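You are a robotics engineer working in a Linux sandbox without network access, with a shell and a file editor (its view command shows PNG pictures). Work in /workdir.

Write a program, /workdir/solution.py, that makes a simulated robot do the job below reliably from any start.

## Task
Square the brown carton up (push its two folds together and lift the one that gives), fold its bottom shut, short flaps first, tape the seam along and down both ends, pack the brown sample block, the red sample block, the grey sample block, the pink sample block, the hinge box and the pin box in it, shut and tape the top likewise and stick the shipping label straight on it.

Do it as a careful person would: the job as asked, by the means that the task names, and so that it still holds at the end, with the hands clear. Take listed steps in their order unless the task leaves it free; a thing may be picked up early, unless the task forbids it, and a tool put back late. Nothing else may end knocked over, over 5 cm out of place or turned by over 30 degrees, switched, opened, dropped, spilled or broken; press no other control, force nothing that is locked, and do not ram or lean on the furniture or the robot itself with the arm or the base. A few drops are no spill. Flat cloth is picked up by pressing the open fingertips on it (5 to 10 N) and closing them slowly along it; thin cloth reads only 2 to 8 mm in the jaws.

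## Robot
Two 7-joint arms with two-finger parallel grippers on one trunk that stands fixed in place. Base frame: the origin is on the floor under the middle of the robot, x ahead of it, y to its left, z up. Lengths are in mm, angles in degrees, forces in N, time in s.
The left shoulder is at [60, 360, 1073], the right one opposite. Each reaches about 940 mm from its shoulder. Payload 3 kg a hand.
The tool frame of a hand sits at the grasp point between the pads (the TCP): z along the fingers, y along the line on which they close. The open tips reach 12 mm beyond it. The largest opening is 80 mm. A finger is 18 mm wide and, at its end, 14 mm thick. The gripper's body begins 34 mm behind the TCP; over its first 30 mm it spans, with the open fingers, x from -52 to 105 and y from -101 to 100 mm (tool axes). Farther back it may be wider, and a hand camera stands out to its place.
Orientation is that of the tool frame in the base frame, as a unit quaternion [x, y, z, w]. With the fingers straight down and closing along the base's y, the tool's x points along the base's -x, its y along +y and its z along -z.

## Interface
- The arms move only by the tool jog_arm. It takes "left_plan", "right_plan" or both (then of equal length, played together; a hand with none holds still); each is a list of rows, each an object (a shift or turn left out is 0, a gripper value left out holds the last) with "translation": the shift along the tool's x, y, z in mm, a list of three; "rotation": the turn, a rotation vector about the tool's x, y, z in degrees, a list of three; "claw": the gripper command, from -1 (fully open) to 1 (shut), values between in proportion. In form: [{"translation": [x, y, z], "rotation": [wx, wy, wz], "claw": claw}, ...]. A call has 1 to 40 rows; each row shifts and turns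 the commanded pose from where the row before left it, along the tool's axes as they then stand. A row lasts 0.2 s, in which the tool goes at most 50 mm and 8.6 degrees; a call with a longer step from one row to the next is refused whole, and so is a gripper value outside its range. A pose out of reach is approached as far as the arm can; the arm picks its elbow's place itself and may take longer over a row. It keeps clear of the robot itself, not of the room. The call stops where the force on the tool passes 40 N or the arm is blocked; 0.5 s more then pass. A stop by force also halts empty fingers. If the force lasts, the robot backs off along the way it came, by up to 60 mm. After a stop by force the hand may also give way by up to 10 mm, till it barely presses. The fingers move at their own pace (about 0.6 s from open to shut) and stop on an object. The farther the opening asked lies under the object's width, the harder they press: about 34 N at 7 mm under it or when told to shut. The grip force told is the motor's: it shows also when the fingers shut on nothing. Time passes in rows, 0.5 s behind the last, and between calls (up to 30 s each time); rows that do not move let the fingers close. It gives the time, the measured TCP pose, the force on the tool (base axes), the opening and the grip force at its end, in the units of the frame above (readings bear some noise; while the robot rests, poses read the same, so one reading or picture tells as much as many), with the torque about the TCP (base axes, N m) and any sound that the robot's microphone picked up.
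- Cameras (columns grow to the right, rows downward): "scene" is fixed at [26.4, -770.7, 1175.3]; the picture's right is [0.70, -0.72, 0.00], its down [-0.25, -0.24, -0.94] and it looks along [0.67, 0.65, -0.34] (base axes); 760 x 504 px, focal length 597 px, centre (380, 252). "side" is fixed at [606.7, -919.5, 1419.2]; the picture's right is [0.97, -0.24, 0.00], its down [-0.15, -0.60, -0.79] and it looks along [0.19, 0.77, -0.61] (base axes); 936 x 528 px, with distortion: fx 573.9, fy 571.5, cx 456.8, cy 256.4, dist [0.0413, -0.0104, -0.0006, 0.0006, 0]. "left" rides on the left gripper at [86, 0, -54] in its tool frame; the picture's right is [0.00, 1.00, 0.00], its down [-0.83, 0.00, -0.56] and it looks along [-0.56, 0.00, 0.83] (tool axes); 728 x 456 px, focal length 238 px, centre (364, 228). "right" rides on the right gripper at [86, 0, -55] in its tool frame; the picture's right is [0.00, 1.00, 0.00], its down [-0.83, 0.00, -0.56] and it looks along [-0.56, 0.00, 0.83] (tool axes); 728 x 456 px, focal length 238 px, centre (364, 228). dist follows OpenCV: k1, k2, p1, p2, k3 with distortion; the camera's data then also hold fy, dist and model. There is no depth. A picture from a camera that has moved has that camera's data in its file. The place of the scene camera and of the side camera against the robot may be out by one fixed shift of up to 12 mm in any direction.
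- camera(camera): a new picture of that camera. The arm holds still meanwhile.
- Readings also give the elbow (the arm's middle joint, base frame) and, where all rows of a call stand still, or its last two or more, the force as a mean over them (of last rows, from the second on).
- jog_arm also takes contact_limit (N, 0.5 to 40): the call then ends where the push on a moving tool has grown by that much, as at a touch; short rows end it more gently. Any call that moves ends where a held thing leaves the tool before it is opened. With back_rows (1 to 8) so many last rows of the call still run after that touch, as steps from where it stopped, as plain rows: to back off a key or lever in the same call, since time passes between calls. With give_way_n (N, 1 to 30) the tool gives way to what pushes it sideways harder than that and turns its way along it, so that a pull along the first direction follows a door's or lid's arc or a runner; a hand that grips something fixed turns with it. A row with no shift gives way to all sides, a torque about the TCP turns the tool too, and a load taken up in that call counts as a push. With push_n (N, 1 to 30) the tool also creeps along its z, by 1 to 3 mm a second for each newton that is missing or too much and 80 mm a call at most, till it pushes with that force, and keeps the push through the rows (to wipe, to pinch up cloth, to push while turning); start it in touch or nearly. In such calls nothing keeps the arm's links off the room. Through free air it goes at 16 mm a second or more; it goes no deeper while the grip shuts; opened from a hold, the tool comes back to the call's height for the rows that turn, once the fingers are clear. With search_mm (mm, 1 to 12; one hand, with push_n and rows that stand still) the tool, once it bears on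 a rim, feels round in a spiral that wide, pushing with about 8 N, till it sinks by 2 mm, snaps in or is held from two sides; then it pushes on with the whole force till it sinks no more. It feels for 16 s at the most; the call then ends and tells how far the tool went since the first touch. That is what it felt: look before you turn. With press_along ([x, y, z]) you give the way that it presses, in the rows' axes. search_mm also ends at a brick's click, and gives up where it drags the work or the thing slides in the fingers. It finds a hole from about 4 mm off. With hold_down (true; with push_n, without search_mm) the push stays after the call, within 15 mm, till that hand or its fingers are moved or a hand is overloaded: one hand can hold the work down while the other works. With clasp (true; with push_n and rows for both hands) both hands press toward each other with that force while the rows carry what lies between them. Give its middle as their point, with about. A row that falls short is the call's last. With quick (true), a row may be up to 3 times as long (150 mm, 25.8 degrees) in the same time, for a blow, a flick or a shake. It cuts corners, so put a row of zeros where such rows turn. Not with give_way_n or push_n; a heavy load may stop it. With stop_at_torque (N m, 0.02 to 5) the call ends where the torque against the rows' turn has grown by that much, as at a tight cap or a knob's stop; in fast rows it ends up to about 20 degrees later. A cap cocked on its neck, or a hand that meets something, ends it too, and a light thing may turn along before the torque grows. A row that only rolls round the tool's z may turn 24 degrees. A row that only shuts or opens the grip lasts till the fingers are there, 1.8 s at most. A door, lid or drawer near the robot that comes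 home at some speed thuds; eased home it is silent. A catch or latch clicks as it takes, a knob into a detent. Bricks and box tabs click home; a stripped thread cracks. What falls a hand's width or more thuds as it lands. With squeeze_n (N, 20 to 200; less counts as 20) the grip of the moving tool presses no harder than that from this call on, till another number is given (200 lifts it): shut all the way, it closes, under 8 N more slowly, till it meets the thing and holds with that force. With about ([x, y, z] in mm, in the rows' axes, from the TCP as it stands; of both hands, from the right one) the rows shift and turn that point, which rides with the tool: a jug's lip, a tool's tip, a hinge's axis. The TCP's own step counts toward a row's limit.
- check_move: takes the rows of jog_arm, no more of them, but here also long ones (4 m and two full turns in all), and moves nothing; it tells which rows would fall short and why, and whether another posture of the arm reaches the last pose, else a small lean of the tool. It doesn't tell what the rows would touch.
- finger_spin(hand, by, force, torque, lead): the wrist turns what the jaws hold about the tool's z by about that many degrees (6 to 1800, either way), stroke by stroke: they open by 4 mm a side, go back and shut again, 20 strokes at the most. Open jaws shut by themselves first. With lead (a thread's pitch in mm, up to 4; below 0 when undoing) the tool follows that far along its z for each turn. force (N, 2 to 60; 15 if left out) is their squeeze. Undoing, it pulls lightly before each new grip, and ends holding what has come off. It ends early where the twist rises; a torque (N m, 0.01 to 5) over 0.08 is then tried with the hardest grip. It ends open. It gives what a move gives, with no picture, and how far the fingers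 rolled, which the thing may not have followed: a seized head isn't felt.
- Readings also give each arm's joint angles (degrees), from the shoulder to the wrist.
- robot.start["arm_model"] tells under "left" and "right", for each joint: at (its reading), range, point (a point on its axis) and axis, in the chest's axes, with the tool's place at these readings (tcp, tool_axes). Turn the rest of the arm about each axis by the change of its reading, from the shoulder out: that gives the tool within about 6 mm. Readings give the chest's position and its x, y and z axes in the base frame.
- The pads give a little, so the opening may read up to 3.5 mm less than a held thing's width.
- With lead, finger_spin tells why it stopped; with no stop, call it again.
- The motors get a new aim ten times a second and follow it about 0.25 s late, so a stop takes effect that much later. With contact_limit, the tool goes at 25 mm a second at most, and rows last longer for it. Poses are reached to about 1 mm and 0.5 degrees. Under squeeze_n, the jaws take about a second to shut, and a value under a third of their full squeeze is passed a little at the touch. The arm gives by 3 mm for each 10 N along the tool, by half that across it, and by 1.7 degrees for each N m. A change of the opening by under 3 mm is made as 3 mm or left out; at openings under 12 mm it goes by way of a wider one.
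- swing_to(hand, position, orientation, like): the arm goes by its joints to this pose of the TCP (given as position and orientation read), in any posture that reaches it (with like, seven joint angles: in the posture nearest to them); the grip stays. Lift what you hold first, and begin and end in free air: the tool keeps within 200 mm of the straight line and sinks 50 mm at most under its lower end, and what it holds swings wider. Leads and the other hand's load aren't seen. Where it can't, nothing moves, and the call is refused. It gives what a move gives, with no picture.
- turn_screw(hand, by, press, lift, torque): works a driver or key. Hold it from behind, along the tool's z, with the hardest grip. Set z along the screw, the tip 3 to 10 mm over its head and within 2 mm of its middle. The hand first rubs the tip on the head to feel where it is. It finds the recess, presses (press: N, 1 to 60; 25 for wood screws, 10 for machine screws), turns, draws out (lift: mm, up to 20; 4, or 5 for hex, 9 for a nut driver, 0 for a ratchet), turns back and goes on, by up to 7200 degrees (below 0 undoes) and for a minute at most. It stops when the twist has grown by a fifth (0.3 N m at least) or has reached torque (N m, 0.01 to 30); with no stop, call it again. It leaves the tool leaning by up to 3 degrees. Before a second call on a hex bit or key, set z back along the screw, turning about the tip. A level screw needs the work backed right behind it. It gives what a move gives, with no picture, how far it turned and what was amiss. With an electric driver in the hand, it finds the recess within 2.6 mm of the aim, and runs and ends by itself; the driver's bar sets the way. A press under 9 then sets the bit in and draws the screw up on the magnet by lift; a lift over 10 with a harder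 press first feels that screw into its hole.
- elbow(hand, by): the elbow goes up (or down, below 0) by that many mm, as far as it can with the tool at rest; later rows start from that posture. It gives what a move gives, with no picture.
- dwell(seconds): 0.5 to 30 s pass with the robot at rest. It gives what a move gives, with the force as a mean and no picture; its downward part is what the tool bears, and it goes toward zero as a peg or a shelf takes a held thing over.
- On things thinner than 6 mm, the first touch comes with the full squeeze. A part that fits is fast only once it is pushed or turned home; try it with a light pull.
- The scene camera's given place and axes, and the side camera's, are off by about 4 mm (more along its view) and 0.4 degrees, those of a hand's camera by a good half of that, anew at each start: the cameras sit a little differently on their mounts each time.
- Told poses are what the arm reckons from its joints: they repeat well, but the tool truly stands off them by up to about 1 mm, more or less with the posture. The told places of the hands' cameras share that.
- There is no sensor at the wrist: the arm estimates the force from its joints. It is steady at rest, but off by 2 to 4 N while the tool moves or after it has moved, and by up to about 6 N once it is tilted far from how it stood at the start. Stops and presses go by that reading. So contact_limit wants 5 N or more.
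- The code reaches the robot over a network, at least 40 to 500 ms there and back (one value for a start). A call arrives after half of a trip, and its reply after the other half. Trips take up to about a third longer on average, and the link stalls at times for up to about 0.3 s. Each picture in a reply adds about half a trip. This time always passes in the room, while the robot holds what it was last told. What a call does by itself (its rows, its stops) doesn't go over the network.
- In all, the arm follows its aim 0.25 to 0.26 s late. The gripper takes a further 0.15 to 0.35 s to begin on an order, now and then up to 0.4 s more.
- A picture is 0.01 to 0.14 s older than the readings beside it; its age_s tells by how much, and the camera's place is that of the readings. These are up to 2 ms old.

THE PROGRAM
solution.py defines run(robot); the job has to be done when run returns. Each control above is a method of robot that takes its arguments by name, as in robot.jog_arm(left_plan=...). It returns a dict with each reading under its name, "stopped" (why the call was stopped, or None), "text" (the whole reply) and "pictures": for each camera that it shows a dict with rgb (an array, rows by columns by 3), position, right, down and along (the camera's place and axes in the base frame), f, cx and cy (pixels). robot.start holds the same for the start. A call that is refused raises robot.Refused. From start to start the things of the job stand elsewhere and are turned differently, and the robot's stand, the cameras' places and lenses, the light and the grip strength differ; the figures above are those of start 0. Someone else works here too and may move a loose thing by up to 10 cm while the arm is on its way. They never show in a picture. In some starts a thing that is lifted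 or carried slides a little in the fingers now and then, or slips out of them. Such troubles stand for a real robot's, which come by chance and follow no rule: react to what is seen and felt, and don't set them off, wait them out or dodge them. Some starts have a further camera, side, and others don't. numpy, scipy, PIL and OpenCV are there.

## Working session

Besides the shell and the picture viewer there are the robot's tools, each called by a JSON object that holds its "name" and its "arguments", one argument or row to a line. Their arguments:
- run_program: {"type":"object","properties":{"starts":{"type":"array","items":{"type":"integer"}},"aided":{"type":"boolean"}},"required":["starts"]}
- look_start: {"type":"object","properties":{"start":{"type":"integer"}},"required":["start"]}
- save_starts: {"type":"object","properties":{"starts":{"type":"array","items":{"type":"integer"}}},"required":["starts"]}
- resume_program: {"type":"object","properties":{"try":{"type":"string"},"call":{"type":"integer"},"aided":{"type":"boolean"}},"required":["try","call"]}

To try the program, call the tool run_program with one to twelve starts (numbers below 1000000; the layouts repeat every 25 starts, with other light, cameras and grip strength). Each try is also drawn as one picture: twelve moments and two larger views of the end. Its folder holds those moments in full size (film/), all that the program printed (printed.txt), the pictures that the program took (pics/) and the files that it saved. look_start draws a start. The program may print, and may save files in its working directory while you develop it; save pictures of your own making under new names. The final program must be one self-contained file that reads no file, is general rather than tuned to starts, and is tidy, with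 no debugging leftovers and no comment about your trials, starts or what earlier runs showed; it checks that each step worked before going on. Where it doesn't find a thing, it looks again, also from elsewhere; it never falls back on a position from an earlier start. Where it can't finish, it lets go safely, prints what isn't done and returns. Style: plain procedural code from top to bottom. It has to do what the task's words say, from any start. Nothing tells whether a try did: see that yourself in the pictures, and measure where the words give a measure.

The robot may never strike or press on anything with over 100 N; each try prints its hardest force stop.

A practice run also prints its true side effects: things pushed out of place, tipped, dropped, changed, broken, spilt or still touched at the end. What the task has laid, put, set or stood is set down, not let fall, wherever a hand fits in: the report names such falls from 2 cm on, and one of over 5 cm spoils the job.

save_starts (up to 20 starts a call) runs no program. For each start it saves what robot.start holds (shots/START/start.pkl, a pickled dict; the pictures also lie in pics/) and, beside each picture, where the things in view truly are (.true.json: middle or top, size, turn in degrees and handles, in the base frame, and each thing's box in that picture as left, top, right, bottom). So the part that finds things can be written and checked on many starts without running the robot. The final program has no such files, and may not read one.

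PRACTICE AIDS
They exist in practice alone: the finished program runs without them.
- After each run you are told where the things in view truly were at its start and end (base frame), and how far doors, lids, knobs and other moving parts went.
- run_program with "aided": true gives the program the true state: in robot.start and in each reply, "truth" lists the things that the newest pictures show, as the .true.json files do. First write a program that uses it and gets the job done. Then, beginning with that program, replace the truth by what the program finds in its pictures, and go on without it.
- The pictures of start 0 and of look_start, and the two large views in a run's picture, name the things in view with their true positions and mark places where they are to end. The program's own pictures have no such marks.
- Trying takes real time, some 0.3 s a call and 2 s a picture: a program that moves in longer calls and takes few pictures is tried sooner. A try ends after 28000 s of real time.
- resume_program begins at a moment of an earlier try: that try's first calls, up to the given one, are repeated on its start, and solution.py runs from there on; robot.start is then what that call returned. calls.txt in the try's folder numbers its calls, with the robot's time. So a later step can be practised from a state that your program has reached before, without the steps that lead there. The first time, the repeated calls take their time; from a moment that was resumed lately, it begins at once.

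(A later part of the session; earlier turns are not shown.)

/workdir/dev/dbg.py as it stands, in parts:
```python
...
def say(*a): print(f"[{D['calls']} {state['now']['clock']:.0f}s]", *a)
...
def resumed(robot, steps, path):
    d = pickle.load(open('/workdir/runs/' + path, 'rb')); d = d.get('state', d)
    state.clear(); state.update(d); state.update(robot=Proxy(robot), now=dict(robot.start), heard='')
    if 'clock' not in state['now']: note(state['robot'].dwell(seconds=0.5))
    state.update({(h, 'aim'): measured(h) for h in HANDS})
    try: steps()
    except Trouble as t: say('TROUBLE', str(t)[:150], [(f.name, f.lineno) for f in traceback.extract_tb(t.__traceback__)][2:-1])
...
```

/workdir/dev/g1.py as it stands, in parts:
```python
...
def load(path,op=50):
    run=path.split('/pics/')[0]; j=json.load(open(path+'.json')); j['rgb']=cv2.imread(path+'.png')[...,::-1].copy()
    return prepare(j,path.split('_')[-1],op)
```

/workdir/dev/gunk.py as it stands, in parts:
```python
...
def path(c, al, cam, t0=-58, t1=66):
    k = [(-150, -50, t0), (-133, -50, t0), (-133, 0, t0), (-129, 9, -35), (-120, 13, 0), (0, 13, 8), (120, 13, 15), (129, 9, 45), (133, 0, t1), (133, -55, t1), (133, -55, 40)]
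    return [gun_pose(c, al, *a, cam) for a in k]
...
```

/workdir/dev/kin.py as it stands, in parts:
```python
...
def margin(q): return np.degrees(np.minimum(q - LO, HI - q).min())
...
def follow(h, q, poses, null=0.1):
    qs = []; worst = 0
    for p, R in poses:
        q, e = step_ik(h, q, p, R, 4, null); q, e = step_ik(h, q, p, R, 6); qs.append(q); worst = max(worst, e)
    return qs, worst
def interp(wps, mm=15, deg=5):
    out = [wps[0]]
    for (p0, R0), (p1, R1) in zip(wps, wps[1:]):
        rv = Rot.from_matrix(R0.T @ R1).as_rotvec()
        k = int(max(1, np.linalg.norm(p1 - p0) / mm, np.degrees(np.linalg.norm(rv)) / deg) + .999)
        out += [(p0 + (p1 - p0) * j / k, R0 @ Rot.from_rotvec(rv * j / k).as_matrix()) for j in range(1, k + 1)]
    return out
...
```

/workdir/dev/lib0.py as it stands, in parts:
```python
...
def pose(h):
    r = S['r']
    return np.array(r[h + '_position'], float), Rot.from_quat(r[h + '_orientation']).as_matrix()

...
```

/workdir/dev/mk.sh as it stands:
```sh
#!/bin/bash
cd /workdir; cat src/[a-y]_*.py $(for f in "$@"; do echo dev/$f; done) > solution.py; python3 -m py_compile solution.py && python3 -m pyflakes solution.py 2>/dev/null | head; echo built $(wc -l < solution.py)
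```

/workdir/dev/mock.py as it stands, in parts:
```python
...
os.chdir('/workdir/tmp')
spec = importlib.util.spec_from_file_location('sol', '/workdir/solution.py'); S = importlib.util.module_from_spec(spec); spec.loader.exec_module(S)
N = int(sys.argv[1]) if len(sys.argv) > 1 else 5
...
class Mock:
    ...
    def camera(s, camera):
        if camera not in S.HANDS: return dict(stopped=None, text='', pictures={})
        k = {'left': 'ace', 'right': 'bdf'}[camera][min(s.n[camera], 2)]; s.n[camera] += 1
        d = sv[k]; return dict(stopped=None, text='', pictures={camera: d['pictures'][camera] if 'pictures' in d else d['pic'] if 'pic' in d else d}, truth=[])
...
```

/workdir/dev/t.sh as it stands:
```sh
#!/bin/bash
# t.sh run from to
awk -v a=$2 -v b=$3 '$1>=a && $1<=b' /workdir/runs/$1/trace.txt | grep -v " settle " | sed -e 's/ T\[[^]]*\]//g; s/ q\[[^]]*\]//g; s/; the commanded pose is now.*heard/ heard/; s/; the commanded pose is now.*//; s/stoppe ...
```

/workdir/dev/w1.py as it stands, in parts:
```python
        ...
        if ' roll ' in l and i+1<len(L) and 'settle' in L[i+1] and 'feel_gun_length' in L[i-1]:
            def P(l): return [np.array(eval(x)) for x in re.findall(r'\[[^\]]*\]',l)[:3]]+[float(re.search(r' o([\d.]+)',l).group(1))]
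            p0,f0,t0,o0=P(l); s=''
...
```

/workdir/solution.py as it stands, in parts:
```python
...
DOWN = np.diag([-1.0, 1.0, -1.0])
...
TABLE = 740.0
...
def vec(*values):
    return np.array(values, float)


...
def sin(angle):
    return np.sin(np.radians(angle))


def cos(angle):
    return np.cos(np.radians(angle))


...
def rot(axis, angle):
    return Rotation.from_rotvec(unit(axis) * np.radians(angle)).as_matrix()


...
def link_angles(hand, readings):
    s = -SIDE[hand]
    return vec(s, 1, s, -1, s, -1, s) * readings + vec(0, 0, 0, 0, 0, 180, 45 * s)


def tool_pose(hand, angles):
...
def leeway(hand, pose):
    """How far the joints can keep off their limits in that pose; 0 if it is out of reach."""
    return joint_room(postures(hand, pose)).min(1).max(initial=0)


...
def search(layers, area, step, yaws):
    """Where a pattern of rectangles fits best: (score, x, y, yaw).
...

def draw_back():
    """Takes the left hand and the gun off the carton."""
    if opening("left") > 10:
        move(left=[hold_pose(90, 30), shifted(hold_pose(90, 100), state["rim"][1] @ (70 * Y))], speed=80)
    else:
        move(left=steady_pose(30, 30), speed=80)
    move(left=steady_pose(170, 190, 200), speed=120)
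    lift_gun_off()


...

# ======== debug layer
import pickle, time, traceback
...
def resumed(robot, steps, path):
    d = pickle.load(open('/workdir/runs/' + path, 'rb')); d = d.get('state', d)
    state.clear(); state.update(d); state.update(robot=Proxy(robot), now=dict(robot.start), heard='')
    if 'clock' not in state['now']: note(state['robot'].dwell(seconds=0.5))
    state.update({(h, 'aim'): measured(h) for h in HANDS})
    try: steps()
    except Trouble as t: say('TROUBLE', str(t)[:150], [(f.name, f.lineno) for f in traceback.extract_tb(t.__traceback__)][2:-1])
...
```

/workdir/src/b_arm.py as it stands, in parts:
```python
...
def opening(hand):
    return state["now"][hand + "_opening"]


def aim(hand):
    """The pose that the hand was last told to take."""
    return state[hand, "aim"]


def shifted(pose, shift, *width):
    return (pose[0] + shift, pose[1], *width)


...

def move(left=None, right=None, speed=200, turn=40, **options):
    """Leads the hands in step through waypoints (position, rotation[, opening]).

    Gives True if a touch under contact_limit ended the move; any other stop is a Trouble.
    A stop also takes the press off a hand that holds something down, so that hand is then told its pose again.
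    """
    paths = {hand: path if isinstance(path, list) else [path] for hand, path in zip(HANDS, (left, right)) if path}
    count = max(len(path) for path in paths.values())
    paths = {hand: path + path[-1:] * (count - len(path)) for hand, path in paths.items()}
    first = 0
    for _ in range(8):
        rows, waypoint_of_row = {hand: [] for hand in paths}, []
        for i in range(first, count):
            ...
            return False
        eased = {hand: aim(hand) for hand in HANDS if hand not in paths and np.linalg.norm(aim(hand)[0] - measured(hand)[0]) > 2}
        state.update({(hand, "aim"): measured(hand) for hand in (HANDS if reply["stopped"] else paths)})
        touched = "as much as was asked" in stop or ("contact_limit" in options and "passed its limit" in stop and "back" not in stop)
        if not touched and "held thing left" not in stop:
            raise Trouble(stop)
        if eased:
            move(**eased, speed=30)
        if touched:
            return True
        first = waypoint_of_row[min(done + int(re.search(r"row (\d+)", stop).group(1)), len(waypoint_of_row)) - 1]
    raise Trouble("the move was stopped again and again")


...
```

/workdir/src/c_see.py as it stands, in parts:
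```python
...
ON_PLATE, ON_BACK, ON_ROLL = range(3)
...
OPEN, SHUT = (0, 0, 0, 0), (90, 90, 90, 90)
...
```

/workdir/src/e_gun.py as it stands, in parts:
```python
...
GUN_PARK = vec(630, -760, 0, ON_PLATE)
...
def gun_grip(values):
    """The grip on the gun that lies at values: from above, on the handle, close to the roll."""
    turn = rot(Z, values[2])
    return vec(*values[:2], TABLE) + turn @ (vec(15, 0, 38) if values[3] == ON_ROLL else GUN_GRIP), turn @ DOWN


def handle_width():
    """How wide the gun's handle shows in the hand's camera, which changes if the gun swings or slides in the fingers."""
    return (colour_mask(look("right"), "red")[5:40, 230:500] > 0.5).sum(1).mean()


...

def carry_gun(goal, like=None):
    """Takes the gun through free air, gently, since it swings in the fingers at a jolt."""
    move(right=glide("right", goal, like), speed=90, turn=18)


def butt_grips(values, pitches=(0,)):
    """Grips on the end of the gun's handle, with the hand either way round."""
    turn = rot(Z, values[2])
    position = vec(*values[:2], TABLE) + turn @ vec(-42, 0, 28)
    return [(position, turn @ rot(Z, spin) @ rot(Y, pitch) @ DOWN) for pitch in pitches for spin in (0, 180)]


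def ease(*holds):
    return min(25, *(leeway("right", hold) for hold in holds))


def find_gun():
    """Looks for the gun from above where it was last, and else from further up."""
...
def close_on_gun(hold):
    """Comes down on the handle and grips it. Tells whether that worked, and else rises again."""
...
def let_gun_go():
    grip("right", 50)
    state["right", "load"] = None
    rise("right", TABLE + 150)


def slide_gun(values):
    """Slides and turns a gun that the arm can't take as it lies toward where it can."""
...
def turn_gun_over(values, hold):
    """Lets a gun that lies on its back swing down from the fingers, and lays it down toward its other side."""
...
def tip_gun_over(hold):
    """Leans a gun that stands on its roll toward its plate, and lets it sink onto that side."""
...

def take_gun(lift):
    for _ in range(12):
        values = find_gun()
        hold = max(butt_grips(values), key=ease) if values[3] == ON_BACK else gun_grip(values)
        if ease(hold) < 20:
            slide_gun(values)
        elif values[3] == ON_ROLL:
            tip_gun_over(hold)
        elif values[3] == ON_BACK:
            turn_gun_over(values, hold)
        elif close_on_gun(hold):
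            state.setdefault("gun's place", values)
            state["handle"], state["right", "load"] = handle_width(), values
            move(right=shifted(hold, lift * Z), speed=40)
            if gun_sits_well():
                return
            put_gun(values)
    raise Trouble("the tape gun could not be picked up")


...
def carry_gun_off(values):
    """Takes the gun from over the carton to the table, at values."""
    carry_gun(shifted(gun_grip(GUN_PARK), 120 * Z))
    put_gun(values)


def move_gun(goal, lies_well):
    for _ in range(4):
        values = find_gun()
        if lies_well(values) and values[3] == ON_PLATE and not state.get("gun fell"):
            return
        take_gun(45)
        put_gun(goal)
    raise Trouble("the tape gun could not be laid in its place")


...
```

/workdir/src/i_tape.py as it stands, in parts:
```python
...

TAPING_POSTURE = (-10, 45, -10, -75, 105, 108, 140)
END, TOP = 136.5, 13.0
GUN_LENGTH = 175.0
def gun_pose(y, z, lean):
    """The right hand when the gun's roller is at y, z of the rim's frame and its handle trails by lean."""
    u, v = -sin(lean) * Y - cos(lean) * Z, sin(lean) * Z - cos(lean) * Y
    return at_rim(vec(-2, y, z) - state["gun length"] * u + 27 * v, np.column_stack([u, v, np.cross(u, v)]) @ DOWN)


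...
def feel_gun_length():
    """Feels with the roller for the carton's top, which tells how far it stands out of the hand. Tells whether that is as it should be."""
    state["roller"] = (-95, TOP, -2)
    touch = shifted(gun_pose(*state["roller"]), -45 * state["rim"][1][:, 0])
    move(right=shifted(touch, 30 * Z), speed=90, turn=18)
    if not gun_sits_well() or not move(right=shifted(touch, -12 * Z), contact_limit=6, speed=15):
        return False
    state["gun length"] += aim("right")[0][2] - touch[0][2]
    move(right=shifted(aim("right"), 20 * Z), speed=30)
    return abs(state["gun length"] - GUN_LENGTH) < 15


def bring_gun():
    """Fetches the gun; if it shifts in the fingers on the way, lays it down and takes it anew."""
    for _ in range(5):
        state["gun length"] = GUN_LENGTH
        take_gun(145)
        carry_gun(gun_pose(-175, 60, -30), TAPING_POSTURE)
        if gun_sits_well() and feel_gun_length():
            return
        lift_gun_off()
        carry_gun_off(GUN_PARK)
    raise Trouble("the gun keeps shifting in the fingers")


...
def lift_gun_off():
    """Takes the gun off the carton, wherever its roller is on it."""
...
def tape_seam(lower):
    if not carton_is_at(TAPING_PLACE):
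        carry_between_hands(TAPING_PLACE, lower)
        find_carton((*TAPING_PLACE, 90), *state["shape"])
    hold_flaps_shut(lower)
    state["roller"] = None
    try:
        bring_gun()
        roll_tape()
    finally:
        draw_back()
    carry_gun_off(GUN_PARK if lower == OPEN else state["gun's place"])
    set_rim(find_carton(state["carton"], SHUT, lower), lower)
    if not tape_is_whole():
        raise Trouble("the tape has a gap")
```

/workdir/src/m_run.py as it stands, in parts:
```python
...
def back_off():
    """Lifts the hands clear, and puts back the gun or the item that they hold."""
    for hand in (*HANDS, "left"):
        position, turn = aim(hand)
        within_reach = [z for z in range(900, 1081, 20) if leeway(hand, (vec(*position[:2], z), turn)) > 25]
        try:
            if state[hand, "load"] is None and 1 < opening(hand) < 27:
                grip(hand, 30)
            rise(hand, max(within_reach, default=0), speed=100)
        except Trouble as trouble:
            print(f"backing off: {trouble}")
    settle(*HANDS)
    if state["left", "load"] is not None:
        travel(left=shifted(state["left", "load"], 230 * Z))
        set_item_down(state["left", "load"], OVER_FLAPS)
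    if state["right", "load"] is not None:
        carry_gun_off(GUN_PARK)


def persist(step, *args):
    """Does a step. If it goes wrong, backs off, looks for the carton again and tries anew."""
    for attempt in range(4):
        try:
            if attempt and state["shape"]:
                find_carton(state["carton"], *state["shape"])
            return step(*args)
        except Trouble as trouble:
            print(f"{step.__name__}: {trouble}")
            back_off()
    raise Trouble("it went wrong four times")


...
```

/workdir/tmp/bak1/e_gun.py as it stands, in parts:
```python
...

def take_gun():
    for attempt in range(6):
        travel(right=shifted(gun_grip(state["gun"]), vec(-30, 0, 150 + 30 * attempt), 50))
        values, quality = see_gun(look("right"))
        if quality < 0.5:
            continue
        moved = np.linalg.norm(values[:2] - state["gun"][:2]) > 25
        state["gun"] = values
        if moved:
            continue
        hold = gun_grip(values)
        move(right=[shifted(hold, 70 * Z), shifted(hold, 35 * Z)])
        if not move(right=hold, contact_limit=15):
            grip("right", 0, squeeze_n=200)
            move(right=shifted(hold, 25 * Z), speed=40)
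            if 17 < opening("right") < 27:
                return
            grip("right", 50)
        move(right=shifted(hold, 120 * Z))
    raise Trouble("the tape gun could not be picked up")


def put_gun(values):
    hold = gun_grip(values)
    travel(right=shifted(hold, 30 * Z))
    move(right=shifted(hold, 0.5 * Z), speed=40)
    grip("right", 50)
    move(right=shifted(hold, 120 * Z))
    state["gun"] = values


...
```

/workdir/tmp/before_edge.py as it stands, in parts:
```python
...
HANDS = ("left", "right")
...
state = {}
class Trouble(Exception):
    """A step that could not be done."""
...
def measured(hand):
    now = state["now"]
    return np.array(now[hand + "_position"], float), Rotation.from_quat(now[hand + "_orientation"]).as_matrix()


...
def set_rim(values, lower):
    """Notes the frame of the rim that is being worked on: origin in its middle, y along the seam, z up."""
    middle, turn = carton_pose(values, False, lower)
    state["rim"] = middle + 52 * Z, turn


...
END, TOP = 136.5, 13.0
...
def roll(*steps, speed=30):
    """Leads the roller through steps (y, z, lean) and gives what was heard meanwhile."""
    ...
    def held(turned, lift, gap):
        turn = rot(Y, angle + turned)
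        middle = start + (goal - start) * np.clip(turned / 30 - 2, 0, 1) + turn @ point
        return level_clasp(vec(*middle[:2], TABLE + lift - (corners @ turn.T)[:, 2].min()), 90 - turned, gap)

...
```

```bash
cd /workdir && cat > dev/g13.py <<'E'
import sys,glob,re; sys.path.insert(0,'/workdir')
import numpy as np
exec(open('/workdir/solution.py').read().split('# ======== debug layer')[0])
for f in sorted(glob.glob('/workdir/runs/0[6-9]*/trace.txt')):
    for l in open(f):
        if 'right hand): the held thing left' in l and any(k in l for k in ('gun','roll','draw_back','tape')):
            q=re.findall(r'q\[([^\]]*)\]',l)[-1]; q=np.array([float(a) for a in q.split(',')])
            p,R=tool_pose('right',link_angles('right',q))
            print(f.split('/')[-2],l.split()[0],l.split()[2],np.round(p),'tilt',round(np.degrees(np.arccos(-R[2,2]))),'u',np.round(-R[:,0],2),re.search(r'o([\d.]+)',l[l.index(' o'):]).group(1))
E
python3 dev/g13.py; cat dev/gunk.py | head -30; ls runs | grep -c "^0\(7[89]\|8\|9\)"
```

```text
069_start1 229 tape_seam [ 751. -591. 1033.] tilt 35 u [ 0.84 -0.54 -0.02] 0.0
069_start5 145 tape_seam [ 693. -756.  967.] tilt 1 u [1. 0. 0.] 0.0
073_start17 447 put_gun [ 708. -614.  823.] tilt 1 u [ 1.   -0.01  0.01] 0.0
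077_start0 467 carry_gun_off [ 691. -757.  970.] tilt 0 u [1.   0.01 0.  ] 0.0
077_start4 96 take_gun [ 697. -647.  802.] tilt 1 u [ 0.99  0.17 -0.01] 0.0
077_start4 239 put_gun [ 689. -762.  812.] tilt 0 u [ 1.   -0.01 -0.  ] 0.0
078_start12 213 take_gun [ 696. -758.  814.] tilt 0 u [1.   0.02 0.  ] 0.0
078_start12 280 bring_gun [ 697. -763.  921.] tilt 1 u [ 1.   -0.01  0.02] 0.0
078_start12 281 bring_gun [ 697. -763.  921.] tilt 1 u [ 1.   -0.01  0.02] 0.0
078_start3 139 take_gun [ 696. -758.  823.] tilt 0 u [1.   0.02 0.01] 0.0
078_start3 196 bring_gun [ 689. -766.  914.] tilt 0 u [ 1.   -0.01  0.  ] 0.0
078_start3 589 take_gun [ 700. -760.  816.] tilt 1 u [1.   0.   0.01] 0.0
081_start16 420 carry_gun [ 700. -748.  899.] tilt 2 u [ 1.   -0.02  0.03] 0.0
081_start22 431 take_gun [ 692. -764.  843.] tilt 0 u [ 1.    0.01 -0.  ] 0.0
081_start3 139 take_gun [ 695. -753.  908.] tilt 0 u [1.   0.03 0.  ] 0.0
086_start101 418 carry_gun [ 813. -563.  944.] tilt 49 u [ 0.18 -0.75 -0.63] 0.0
086_start121 522 carry_gun [ 725. -657.  916.] tilt 25 u [ 0.91 -0.42  0.04] 0.0
086_start123 417 take_gun [ 692. -757.  815.] tilt 0 u [1.   0.01 0.  ] 0.0
086_start3 455 carry_gun [ 743. -629.  908.] tilt 31 u [ 0.88 -0.46  0.04] 0.0
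089_start212 233 carry_gun [ 689. -765.  892.] tilt 0 u [ 1.   -0.02 -0.01] 0.0
089_start212 476 carry_gun [ 692. -761.  898.] tilt 0 u [1.   0.   0.01] 0.0
089_start215 399 take_gun [ 693. -758.  838.] tilt 0 u [ 1. -0.  0.] 0.0
098_start201 421 carry_gun [ 746. -672.  919.] tilt 19 u [ 0.85 -0.53 -0.04] 0.0
098_start212 483 carry_gun [ 751. -570.  943.] tilt 43 u [ 0.75 -0.65 -0.14] 0.0
098_start219 141 carry_gun [ 825. -578.  982.] tilt 43 u [ 0.31 -0.82 -0.48] 0.0
098_start219 203 carry_gun [ 697. -751.  896.] tilt 1 u [1.   0.   0.01] 0.0
098_start223 147 take_gun [ 692. -760.  860.] tilt 0 u [ 1.    0.02 -0.  ] 0.0
from lib0 import *
from kin import *
def gun_pose(c, al, s, z, th, cam):
    """c top centre; al azimuth of the start end; roller centre at s along travel, z over the top"""
    d = -rot(Z, al) @ X
    u = -(np.sin(np.radians(th)) * d + np.cos(np.radians(th)) * Z)
    v = -(np.cos(np.radians(th)) * d - np.sin(np.radians(th)) * Z)
    G = np.column_stack([u, v, np.cross(u, v)])
    p = c + s * d + z * Z - 189 * u + 27 * v
    return p, G @ (DOWN if cam < 0 else rot(Z, 180) @ DOWN)
def path(c, al, cam, t0=-58, t1=66):
    k = [(-150, -50, t0), (-133, -50, t0), (-133, 0, t0), (-129, 9, -35), (-120, 13, 0), (0, 13, 8), (120, 13, 15), (129, 9, 45), (133, 0, t1), (133, -55, t1), (133, -55, 40)]
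    return [gun_pose(c, al, *a, cam) for a in k]
if __name__ == '__main__':
  for top in (841, 927):
    for cx, cy in ((670, -290), (670, -200), (670, -380)):
      for al in (-30, -45, -60):
        for cam in (-1, 1):
            wps = path(V(cx, cy, top), al, cam)
            P = interp(wps, 20, 6)
            ms = []
            for p, R in P:
                q = postures('right', p, R, 4)
                ms.append(margins(q).max() if len(q) else -1)
            q = postures('right', *P[len(P) // 2], 4); q = q[np.argsort(-margins(q))]
            res = []
            seen = []
            for a in q:
                if any(np.abs(a - b).max() < 1.5 for b in seen): continue
                seen.append(a)
100
```

```bash
cd /workdir && P=runs/098_start201/pics; python3 - <<'E'
import cv2
a=cv2.imread('/workdir/runs/098_start201/pics/553_right.png')[150:400,60:460]
b=cv2.imread('/workdir/runs/098_start212/pics/594_right.png')[60:310,0:400]
import glob
c=cv2.imread('/workdir/runs/076_start17/pics/515_right.png')[50:400,200:560]
c=cv2.resize(c,None,fx=500/350,fy=500/350,interpolation=cv2.INTER_CUBIC)
a=cv2.resize(a,None,fx=2,fy=2,interpolation=cv2.INTER_CUBIC)
cv2.imwrite('/workdir/tmp/m.png',cv2.hconcat([a,c]))
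E
```

```text
(no output)
```

View /workdir/tmp/m.png

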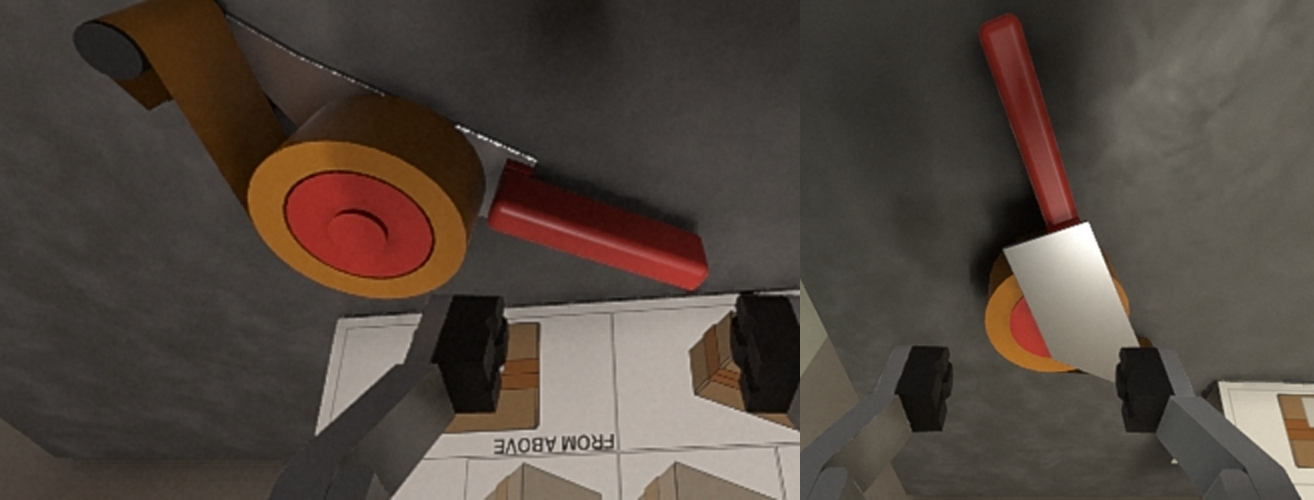

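```bash
cd /workdir; grep -n "^def " dev/kin.py; sed -n '/^def follow/,/^def /p' dev/kin.py | head -40; grep -n "def ik\|def step\|def solve" -A22 dev/mock.py | head -60; grep -h "take_gun\|carry_gun\|feel_gun" runs/098_start220/trace.txt | sed 's/F\[.*o/o/' | cut -c1-110 | sed -n 3,14p
```

```text
5:def q_of(h, a):
8:def a_of(h, q):
11:def fk(h, q):
19:def jac(Ts):
24:def step_ik(h, q, p, R, iters=30, null=0.0):
39:def margin(q): return np.degrees(np.minimum(q - LO, HI - q).min())
40:def solve(h, p, R, n=12):
47:def follow(h, q, poses, null=0.1):
52:def interp(wps, mm=15, deg=5):
63:def balls(h, q):
66:def gap(a, b): return (np.linalg.norm(a[:, None, :3] - b[None, :, :3], axis=2) - a[:, None, 3] - b[None, :, 3]).min()
67:def box_gap(b, lo, hi): return (np.linalg.norm(np.maximum(0, np.maximum(np.array(lo) - b[:, :3], b[:, :3] - hi)), axis=1) - b[:, 3]).min()
68:def table_gap(b): return box_gap(b[:-1], (535, -1000, 600), (1200, 500, 740))
69:def best_path(h, wps, n=12, top=2):
81:def _rz(t):
85:def postures(h, p, R, step=2.0):
108:def margins(q): return np.degrees(np.minimum(q - LO, HI - q).min(-1))
109:def best(h, p, R, k=2, tab=10):
def follow(h, q, poses, null=0.1):
    qs = []; worst = 0
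    for p, R in poses:
        q, e = step_ik(h, q, p, R, 4, null); q, e = step_ik(h, q, p, R, 6); qs.append(q); worst = max(worst, e)
    return qs, worst
def interp(wps, mm=15, deg=5):
105 234.8 take_gun [694, -762, 915] o22.1 q[-32, 46, -1, 72, 1, 62, -33]  
107 244.1 carry_gun [863, -526, 1021] o22.1 q[-30, 52, 14, 61, 54, 63, 59]  
108 248.9 carry_gun [915, -435, 1126] o22.1 q[-29, 56, 27, 55, 76, 62, 101]  
110 252.8 feel_gun_length [762, -377, 1146] o22.1 q[-46, 22, 35, 106, 94, 63, 54]  
112 256.7 feel_gun_length [762, -377, 1112] ol changed by as much as was asked; the 
113 258.0 feel_gun_length [606, -206, 943] o35.9 q[40, 39, 7, 91, -19, 20, 20]  
114 259.7 feel_gun_length [762, -377, 1132] o22.1 q[-47, 24, 37, 106, 94, 63, 53]  
150 351.6 carry_gun [716, -702, 915] o22.1 q[-38, 44, 11, 77, 7, 59, -20]  
151 353.8 carry_gun [694, -760, 892] o22.1 q[-37, 48, 7, 73, -6, 59, -29]  
152 355.7 carry_gun [693, -760, 818] o22.1 q[-37, 54, 6, 73, -7, 53, -29]  
373 808.2 take_gun [695, -763, 915] o22.1 q[-34, 47, 3, 71, -2, 63, -32]  
375 817.6 carry_gun [855, -507, 974] o22.1 q[-34, 54, 20, 68, 59, 60, 63]  
```

```bash
cd /workdir && cat > dev/g14.py <<'E'
import sys; sys.path.insert(0,'/workdir'); sys.path.insert(0,'/workdir/dev')
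import numpy as np
exec(open('/workdir/solution.py').read().split('# ======== debug layer')[0])
import kin
np.set_printoptions(precision=0,suppress=True,linewidth=200)
def tilted(x,y,yaw,t): return vec(x,y,TABLE+31*cos(t)+186*sin(t)+max(0,t-50)*0.4), rot(Z,yaw)@rot(Y,t)@DOWN
q0=np.radians(link_angles('right',vec(-37,57,6,73,-7,50,-29)))
res=[]
for x0,y0,a0 in [(640,-640,-60),(640,-640,-90),(660,-620,-75),(660,-620,-110),(680,-600,-90)]:
  for x1,y1,a1 in [(660,-560,-110),(720,-560,-110),(720,-560,-132),(780,-540,-132),(680,-600,-132)]:
    w=[tilted(692,-760,0,0)]+[tilted(x0+(x1-x0)*k/9,y0+(y1-y0)*k/9,a0+(a1-a0)*k/9,10*k) for k in range(10)]
    P=kin.interp(w,15,4)
    qs,worst=kin.follow('right',q0,P)
    print((x0,y0,a0),(x1,y1,a1),'leeway',round(min(leeway('right',p) for p in w[1:])),'follow',round(min(kin.margin(q) for q in qs)),round(worst,1),'jump',round(np.degrees(np.abs(np.diff(qs,axis=0)).max())),np.degrees(qs[-1]))
print(link_angles('right',vec(-29,56,27,55,76,62,101)),link_angles('right',vec(-46,22,35,106,94,63,54)))
E
python3 dev/g14.py
```

```text
(640, -640, -60) (660, -560, -110) leeway 53 follow 40 0.0 jump 5 [-51.  47.  16. -92.  68.  85.  88.]
(640, -640, -60) (720, -560, -110) leeway 44 follow 40 0.0 jump 5 [-49.  56.  20. -78.  67.  88.  95.]
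(640, -640, -60) (720, -560, -132) leeway 54 follow 40 0.0 jump 4 [ -51.   43.   22. -100.   86.  106.   83.]
(640, -640, -60) (780, -540, -132) leeway 50 follow 40 0.0 jump 4 [-48.  50.  25. -89.  85. 112.  87.]
(640, -640, -60) (680, -600, -132) leeway 55 follow 40 0.0 jump 4 [ -54.   41.   18. -102.   84.  100.   83.]
(640, -640, -90) (660, -560, -110) leeway 53 follow 40 0.0 jump 4 [-51.  47.  17. -92.  67.  85.  88.]
(640, -640, -90) (720, -560, -110) leeway 44 follow 40 0.0 jump 4 [-49.  56.  20. -78.  67.  88.  95.]
(640, -640, -90) (720, -560, -132) leeway 57 follow 40 0.0 jump 4 [ -51.   43.   21. -100.   86.  106.   83.]
(640, -640, -90) (780, -540, -132) leeway 51 follow 40 0.0 jump 4 [-47.  50.  25. -89.  85. 111.  87.]
(640, -640, -90) (680, -600, -132) leeway 57 follow 40 0.0 jump 4 [ -54.   41.   18. -102.   84.  100.   83.]
(660, -620, -75) (660, -560, -110) leeway 53 follow 40 0.0 jump 4 [-51.  47.  17. -92.  67.  86.  88.]
(660, -620, -75) (720, -560, -110) leeway 44 follow 40 0.0 jump 4 [-49.  56.  20. -78.  66.  88.  95.]
(660, -620, -75) (720, -560, -132) leeway 55 follow 40 0.0 jump 4 [ -51.   43.   22. -100.   86.  106.   83.]
(660, -620, -75) (780, -540, -132) leeway 52 follow 40 0.0 jump 4 [-48.  50.  25. -89.  85. 112.  87.]
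(660, -620, -75) (680, -600, -132) leeway 55 follow 40 0.0 jump 4 [ -54.   42.   18. -102.   84.  101.   83.]
(660, -620, -110) (660, -560, -110) leeway 51 follow 40 0.0 jump 4 [-51.  47.  17. -92.  67.  85.  88.]
(660, -620, -110) (720, -560, -110) leeway 44 follow 40 0.0 jump 4 [-49.  55.  20. -78.  67.  88.  95.]
(660, -620, -110) (720, -560, -132) leeway 51 follow 40 0.0 jump 4 [ -50.   43.   21. -100.   87.  105.   83.]
(660, -620, -110) (780, -540, -132) leeway 51 follow 40 0.0 jump 4 [-47.  50.  24. -89.  86. 111.  87.]
(660, -620, -110) (680, -600, -132) leeway 51 follow 40 0.0 jump 4 [ -54.   41.   18. -102.   84.  100.   83.]
(680, -600, -90) (660, -560, -110) leeway 53 follow 40 0.0 jump 4 [-52.  47.  17. -92.  67.  86.  88.]
(680, -600, -90) (720, -560, -110) leeway 44 follow 40 0.0 jump 4 [-49.  56.  20. -78.  66.  88.  95.]
(680, -600, -90) (720, -560, -132) leeway 54 follow 40 0.0 jump 4 [ -51.   43.   22. -100.   86.  106.   83.]
(680, -600, -90) (780, -540, -132) leeway 51 follow 40 0.0 jump 4 [-48.  50.  25. -89.  85. 112.  87.]
(680, -600, -90) (680, -600, -132) leeway 54 follow 40 0.0 jump 4 [ -54.   42.   18. -102.   84.  101.   83.]
[-29.  56.  27. -55.  76. 118. 146.] [ -46.   22.   35. -106.   94.  117.   99.]
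```

```bash
cd /workdir && cp -r src tmp/src_098 && python3 - <<'E'
def sub(p, old, new):
    s=open(p).read(); assert s.count(old)==1, (p, old, s.count(old)); open(p,'w').write(s.replace(old,new))
def cut(p, a, b, new):
    s=open(p).read(); i=s.index(a); j=s.index(b, i); open(p,'w').write(s[:i]+new+s[j:])
g='src/e_gun.py'
cut(g,'def carry_gun(goal','def butt_grips','''def on_nose(tilt):
    """The hand when the gun is tilted up on its nose by that much. Past 50 degrees the nose leaves the table.

    A gun that is held level in the air swings down or slips out, so the table bears it till it nearly hangs.
    """
    height = 30 * cos(tilt) + 185 * sin(tilt) + 1.25 * max(0, tilt - 50) + max(0, 2 - tilt)
    return vec(660 + 0.67 * tilt, 0.45 * tilt - 620, TABLE + height), rot(Z, -90 - 0.47 * tilt) @ rot(Y, tilt) @ DOWN


def carry_gun(*way):
    if opening("right") > 10:
        move(right=list(way), speed=90, turn=22, until_lost=True)


''')
cut(g,'def take_gun(lift)','def move_gun','''def take_gun():
    """Grips the gun on the table; if it lies badly, sets that right first."""
    for _ in range(12):
        values = find_gun()
        hold = max(butt_grips(values), key=ease) if values[3] == ON_BACK else gun_grip(values)
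        if ease(hold) < 20:
            slide_gun(values)
        elif values[3] == ON_ROLL:
            tip_gun_over(hold)
        elif values[3] == ON_BACK:
            turn_gun_over(values, hold)
        elif close_on_gun(hold):
            state.setdefault("gun's place", values)
            state["handle"], state["right", "load"] = handle_width(), values
            return
    raise Trouble("the tape gun could not be gripped")


def put_gun(values):
    """Lays the gun down if it is off the table, slides it to values and lets go."""
    height = aim("right")[0][2]
    way = [pose for pose in map(on_nose, range(90, -1, -10)) if pose[0][2] < height - 5]
    if height > on_nose(90)[0][2] + 5:
        way.insert(0, shifted(way[0], (height - way[0][0][2]) * Z))
    carry_gun(*way, shifted(gun_grip(values), Z))
    state["gun"] = values
    let_gun_go()


''')
sub(g,''' and not state.get("gun fell"):''',':')
sub(g,'take_gun(45)','take_gun()')
t='src/i_tape.py'
sub(t,'TAPING_POSTURE = (-10, 45, -10, -75, 105, 108, 140)\n','')
sub(t,'''    state["roller"] = (-95, TOP, -2)
    touch = shifted(gun_pose(*state["roller"]), -45 * state["rim"][1][:, 0])
    move(right=shifted(touch, 30 * Z), speed=90, turn=18)
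''','''    state["roller"] = (-95, TOP, -2)
    touch = shifted(gun_pose(*state["roller"]), -45 * state["rim"][1][:, 0])
    carry_gun((vec(*aim("right")[0][:2], touch[0][2] + 60), touch[1]), shifted(touch, 60 * Z), shifted(touch, 30 * Z))
''')
sub(t,'''        take_gun(145)
        carry_gun(gun_pose(-175, 60, -30), TAPING_POSTURE)
''','''        take_gun()
        carry_gun(*map(on_nose, range(0, 91, 10)))
''')
sub(t,'''        lift_gun_off()
        carry_gun_off(GUN_PARK)
''','''        lift_gun_off()
        put_gun(GUN_PARK)
''')
sub(t,'carry_gun_off(GUN_PARK if','put_gun(GUN_PARK if')
b='src/b_arm.py'
sub(b,'def move(left=None, right=None, speed=200, turn=40, **options):','def move(left=None, right=None, speed=200, turn=40, until_lost=False, **options):')
sub(b,'''    Gives True if a touch under contact_limit ended the move; any other stop is a Trouble.
''','''    Gives True if a touch under contact_limit ended the move or, with until_lost, the loss of what it held. Other stops are a Trouble.
''')
sub(b,'''        if touched:
            return True
''','''        if touched or (until_lost and all(opening(hand) < 10 for hand in paths)):
            return True
''')
m='src/m_run.py'
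sub(m,'''    """Lifts the hands clear, and puts back the gun or the item that they hold."""
    for hand in (*HANDS, "left"):
''','''    """Puts the gun down, lifts the hands clear and puts back an item that is held."""
    if state["right", "load"] is not None:
        put_gun(GUN_PARK)
    for hand in (*HANDS, "left"):
''')
sub(m,'''    if state["right", "load"] is not None:
        carry_gun_off(GUN_PARK)


def persist''','''

def persist''')
E
grep -n "like" src/*.py | cut -c1-170; grep -n '"right", "load"\|, "load"' src/*.py | cut -c1-150; for s in 222 223 206; do echo == $s; awk '/ roll /' runs/098_start$s/trace.txt | grep -n "" | awk -F: '{print}' >/dev/null; done; bash dev/t.sh 098_start222 275 345 120 | grep " roll "
```

```text
src/b_arm.py:186:def glide(hand, goal, like=None):
src/b_arm.py:187:    """Waypoints to goal along which all joints turn evenly, to the posture nearest to the present one or to like.
src/b_arm.py:195:    wanted = start if like is None else like
src/b_arm.py:197:    if like is None:
src/b_arm.py:209:def travel(left=None, right=None, like=(None, None), **options):
src/b_arm.py:211:    move(*(goal and glide(hand, goal, posture) for hand, goal, posture in zip(HANDS, (left, right), like)), speed=240, turn=42, **options)
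src/c_see.py:61:    pic = dict(pics[0], free=np.ones_like(light), **MOUNT)
src/c_see.py:72:    """How much each pixel looks like that colour, from 0 to 1."""
src/g_square.py:94:    move(right=glide("right", (edge + turn @ vec(-60, -25, 130), turn @ pitched(45), 36), like=(-30, 7, 15, -150, 110, 130, -5)))
src/j_turn.py:48:    travel(*held(0, 60 if angle else 130, 30 if angle else 70).values(), like=LEVEL_POSTURES)
src/e_gun.py:79:    state["right", "load"] = None
src/e_gun.py:128:            state["handle"], state["right", "load"] = handle_width(), values
src/f_items.py:164:    state["left", "load"] = None
src/f_items.py:177:        state["left", "load"] = hold
src/f_items.py:182:        if holds_item(name, way) and state["left", "load"]:
src/f_items.py:187:    state["left", "load"] = None
src/m_run.py:7:    if state["right", "load"] is not None:
src/m_run.py:13:            if state[hand, "load"] is None and 1 < opening(hand) < 27:
src/m_run.py:19:    if state["left", "load"] is not None:
src/m_run.py:20:        travel(left=shifted(state["left", "load"], 230 * Z))
src/m_run.py:21:        set_item_down(state["left", "load"], OVER_FLAPS)
src/m_run.py:64:        state[hand, "aim"], state[hand, "load"] = measured(hand), None
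== 222
== 223
== 206
294 693.5 roll [906, -422, 992] F[3.5, -0.1, -4.9] o22.1  
296 696.6 roll [894, -414, 1004] F[5.4, -2.3, -7.1] o22.8  heard: rip
297 698.8 roll [894, -415, 1023] F[5.1, -2.4, -5.2] o23.0  heard: rip
298 701.0 roll [894, -415, 1042] F[5.6, -3.4, -8.2] o23.0  heard: rip
299 706.8 roll [808, -348, 1116] F[4.4, -1.0, -6.5] o22.1  heard: rip
301 709.7 roll [802, -345, 1114] F[5.4, -3.1, 3.5] o22.1  
302 711.5 roll [786, -332, 1113] F[5.7, -2.2, 5.9] o22.1  heard: rip
303 713.3 roll [770, -320, 1113] F[5.5, -1.7, 5.1] o22.1  heard: rip
304 715.1 roll [754, -308, 1113] F[5.9, -3.1, 7.0] o22.1  heard: rip
305 716.9 roll [739, -296, 1113] F[6.1, -2.0, 6.6] o22.1  heard: rip
306 718.7 roll [722, -284, 1113] F[6.5, -1.3, 7.0] o22.1  heard: rip
311 729.6 roll [707, -272, 1113] F[5.1, -1.6, 6.9] o22.1  heard: rip
312 731.4 roll [691, -260, 1113] F[5.4, -0.7, 7.5] o22.1  heard: rip
313 733.2 roll [675, -248, 1113] F[4.8, -2.3, 8.5] o22.1  heard: rip
314 735.0 roll [659, -236, 1113] F[5.4, -2.2, 8.8] o22.1  heard: rip
315 736.8 roll [643, -224, 1113] F[4.0, -3.8, 9.0] o22.1  heard: rip
316 739.0 roll [618, -205, 1110] F[4.4, -1.7, 2.0] o22.1  heard: rip
317 747.4 roll [473, -96, 1033] F[2.3, -0.8, -5.6] o22.1  
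319 750.1 roll [479, -100, 1032] F[0.8, 2.0, -5.1] o22.1  
320 751.3 roll [480, -101, 1032] F[0.2, 3.2, -5.3] o22.3  heard: rip
321 752.7 roll [481, -102, 1020] F[1.6, 2.0, -4.3] o22.3  
322 754.5 roll [481, -103, 998] F[0.1, 2.4, -3.4] o22.5  heard: rip
323 758.3 roll [513, -126, 1023] F[0.9, 1.8, -3.8] o22.5  
324 759.5 roll [519, -130, 1027] F[-3.8, 4.7, -4.0] o22.8  
325 765.9 roll [515, -128, 1022] F[-0.3, 2.0, -5.8] o23.0  
326 767.2 roll [521, -131, 1028] F[-3.1, 5.3, -2.2] o23.0  
327 773.6 roll [516, -128, 1022] F[-2.2, 1.7, -4.2] o23.0  
328 774.8 roll [522, -132, 1028] F[-5.2, 5.5, 1.1] o23.2  
```

```bash
cd /workdir && cat > dev/c1.py <<'E'
import re,glob,sys,numpy as np
n=np.array([-np.sin(np.radians(48)),np.cos(np.radians(48)),0])
for f in sorted(glob.glob('/workdir/runs/*/trace.txt')):
    if not re.search(sys.argv[1],f): continue
    L=[l for l in open(f)]; rows=[]
    for l in L:
        w=l.split()
        if w[2]=='roll':
            p=np.array(eval(re.search(r'\[[^\]]*\]',l).group(0)),float); F=np.array(eval(re.search(r'F(\[[^\]]*\])',l).group(1))); o=float(re.search(r' o([\d.]+)',l).group(1))
            rows.append((int(w[0]),p,F,o,''.join(k[0] for k in re.findall('rip|snap',l))))
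        elif w[2] in('draw_back',) and rows:
            k=[i for i,r in enumerate(rows) if r[1][0]<500]
            if k:
                r0=rows[k[0]]
                print(f.split('/')[-2][:12].replace('start',''),r0[0],' '.join(f"{(r[2]-r0[2])@n:.0f}{'/%d'%round(10*(r[3]-r0[3])) if r[3]-r0[3]>.15 else ''}{r[4]}" for r in rows[k[0]+1:]))
            rows=[]
E
python3 dev/c1.py '098_|089_|094'
```

```text
089_204 201 0 3 6r 7 6r 2s
089_204 442 -0 2r 4 3rsr 4s
089_206 138 1 4 5/2r 4/5 3/5r 2/5s
089_206 226 1 3r 3r 4/2r 1/2s
089_206 511 -0 1 3 4r 3/2 2/5rsr 1/5rs
089_206 591 1 0 4 6r 5/2 5/5rsr 3/5s
089_206 671 -1 3 4r 5 3/2rsr 2/2rs
089_206 760 0 2 3 5r 5/2 4/5rsr 3/8s
089_212 221 0 2r 4 3r -0s
089_212 463 0 2 3r 5 5rsr 4s
089_213 138 1 4 4r 4 4r 2/3s
089_213 414 -0 2 4r 4 6rsr 3/3rs
089_215 139 2 5r 5 3r 0s
089_215 445 2r 4r 3rsr 2rs
089_216 138 3 4r 4 3r 1s
089_216 448 -0 1 5r 4 5rsr 5s
089_222 211 0 4r 4/2 4/2r 3/2 5/2 1/7 7/7 4/7 7/7
089_222 296 3 3r 5/2 4/2r 4/4s
089_222 373 3 4r 4/2 3/2r 2/2s
089_222 469 0 4r 3/2 3/2r 3/4s
089_224 155 2 4r 4 5r 1s
089_224 423 -1 1 2r 5 4rsr 3rs
094_206 24 4 5r 4/2 2/2r 2/5s
098_201 210 4 4r 7 3 4r 3s
098_203 172 2r 2 3r 2s
098_203 444 0 2 5r 7 6rsr 5/4rs
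098_206 138 1 3r 2 3/2 2/5 3/5s
098_206 226 4 4/2r 5/2 4/5r 1/5s
098_206 527 0 3 3/2r 4/5 2/5rsr 2/5r 7/8 3/10 9/12 7/12 9/15
098_206 604 2 3 4/2r 5/2 4/5rsr 5/5rs
098_208 203 -0 2 6r 3 6r 1s
098_208 473 0 3 5r 6 6rsr 3s
098_210 138 4 6r 6 4r 3s
098_210 463 0 4r 5 6rsr 2/2rrs
098_212 203 -0 1 3r 3 3r 2s
098_212 471 1 2 5r 6 9rsr 6rs
098_217 138 -1r 3 3 3r 3s
098_217 457 1 4r 3 3rsr 3rs
098_219 189 3 5r 3/2 4/2r 1/2 6/2 2/4s
098_219 455 2 3 4r 5 3/2rsr 3/4rs
098_220 139 2 4r 6 4r 3s
098_220 406 -0 2 5r 5 6rsr 5rs
098_221 138 -0 1r 3r 3r 3/3s
098_221 479 3 5r 7 6rsr 4/3rs
098_222 317 3 4/2r 2/2 4/4r 3/4 8/7 4/9 8/9 5/9 10/11
098_222 402 4 6/2r 3/2 3/2 2/7 3/7 6/7 2/7 8/7 4/9 8/9
098_222 488 4 5/2r 4/4 3/4r 3/4 7/7 7/9 10/9 7/9 9/11
098_223 721 3 3r 3/4 1/4 1/4 3/12 6/12 7/12 6/12 8/16 7/16 10/19
```

```bash
cd /workdir && ls runs/098_start222/*.pkl | tr '\n' ' '; bash dev/t.sh 098_start222 262 293 140 | grep "feel\|take_gun"; python3 - <<'E'
import pickle,glob
for f in sorted(glob.glob('/workdir/runs/098_start222/carton*.pkl')):
    d=pickle.load(open(f,'rb')); print(f[-13:],d['v'].round(1),d['state'].get('gun length'))
E
```

```text
284 664.5 take_gun [695, -762, 916] F[1.9, -0.4, -4.1] o22.1  
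289 681.9 feel_gun_length [763, -370, 1145] F[4.5, 0.2, -7.3] o22.1  
291 686.0 feel_gun_length [763, -370, 1110] F[4.3, -0.5, -1.5] o22.1  14 (right hand): TOUCH; the 
292 687.2 feel_gun_length [608, -200, 943] F[-5.2, -1.5, 19.0] o36.1  
293 688.9 feel_gun_length [763, -370, 1129] F[3.2, -1.9, -8.0] o22.1  
carton123.pkl [ 6.710e+02 -4.068e+02  4.000e-01  4.390e+01 -3.500e+00 -1.300e+00
 -3.800e+00  2.100e+00] None
carton136.pkl [ 6.400e+02 -2.555e+02  0.000e+00  6.100e+01 -3.000e-01 -4.000e-01
 -3.200e+00 -5.000e-01] None
carton147.pkl [ 6.855e+02 -2.676e+02  4.830e+01  9.020e+01 -2.400e+00  1.000e-01
 -1.500e+00  1.500e+00] None
carton154.pkl [ 683.5 -266.7   48.1   90.2   -0.9   -1.2   97.3   90. ] None
carton161.pkl [ 682.5 -265.    47.5   88.7   41.2   36.3   89.2   90.5] None
carton170.pkl [ 689.8 -262.6   52.8   86.5  147.1  145.7   90.    87. ] None
carton267.pkl [ 682.3 -259.7   50.5   88.9   50.4   55.3   90.    90. ] 175.0
carton276.pkl [ 689.4 -256.6   53.    86.2  146.4  162.8   85.3   86.8] 175.0
carton342.pkl [ 704.8 -250.7   58.7   88.4   55.9   89.7   90.    85.5] 168.74889168262575
carton352.pkl [ 683.6 -270.    47.8   89.2   63.    89.4   90.9   81.6] 168.74889168262575
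carton361.pkl [ 686.8 -270.    50.8   86.1  144.6  155.1   82.6   85.9] 168.74889168262575
carton428.pkl [ 704.8 -264.6   56.1   88.6   51.5   89.8   90.    92. ] 168.9488916826258
carton438.pkl [ 683.3 -269.6   47.4   89.8   61.9   87.9   90.    80. ] 168.9488916826258
carton447.pkl [ 686.6 -270.    50.4   86.   141.   158.5   85.5   85.9] 168.9488916826258
```

```bash
cd /workdir && cat > dev/x1.py <<'E'

def where():
    o, A = state['rim']; p, R = measured('right'); G = A.T @ R @ DOWN; u, v = G[:, 0], G[:, 1]
    r = A.T @ (p - o) + state['gun length'] * u - 27 * v
    return vec(r[1], r[2], np.degrees(np.arctan2(-u[1], -u[2])))
def step(*steps, pic=False, **kw):
    h = roll(*steps, **kw); n = state['now']
    if pic: state['robot'].camera(camera='scene')
    say(steps[-1], where(), 'F', (vec(*n['right_ft_force']) - state['free'][0]) @ state['rim'][1], 'o', n['right_opening'], h.split())
    return h
def run(robot):
    def steps():
        d = pickle.load(open('/workdir/runs/098_start222/carton276.pkl', 'rb'))
        state['carton'] = d['v']; set_rim(d['v'], OPEN); state['gun length'] = 168.75; state['free'] = vec(2.3, -0.8, -5.6), 22.1
        wall = END - 2
        say(where())
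        step((wall - 1.5, -48, 56), pic=True)
        step((wall - 1.5, -55, 56), speed=20)
        for lean in (50, 45, 42, 39, 36, 33):
            if 'snap' in step((wall - 1.5, -55, lean), pic=lean in (45, 39, 33)): return
    resumed(robot, steps, '098_start222/carton276.pkl')
E
bash dev/mk.sh dbg.py x1.py
```

```text
built 1927
```

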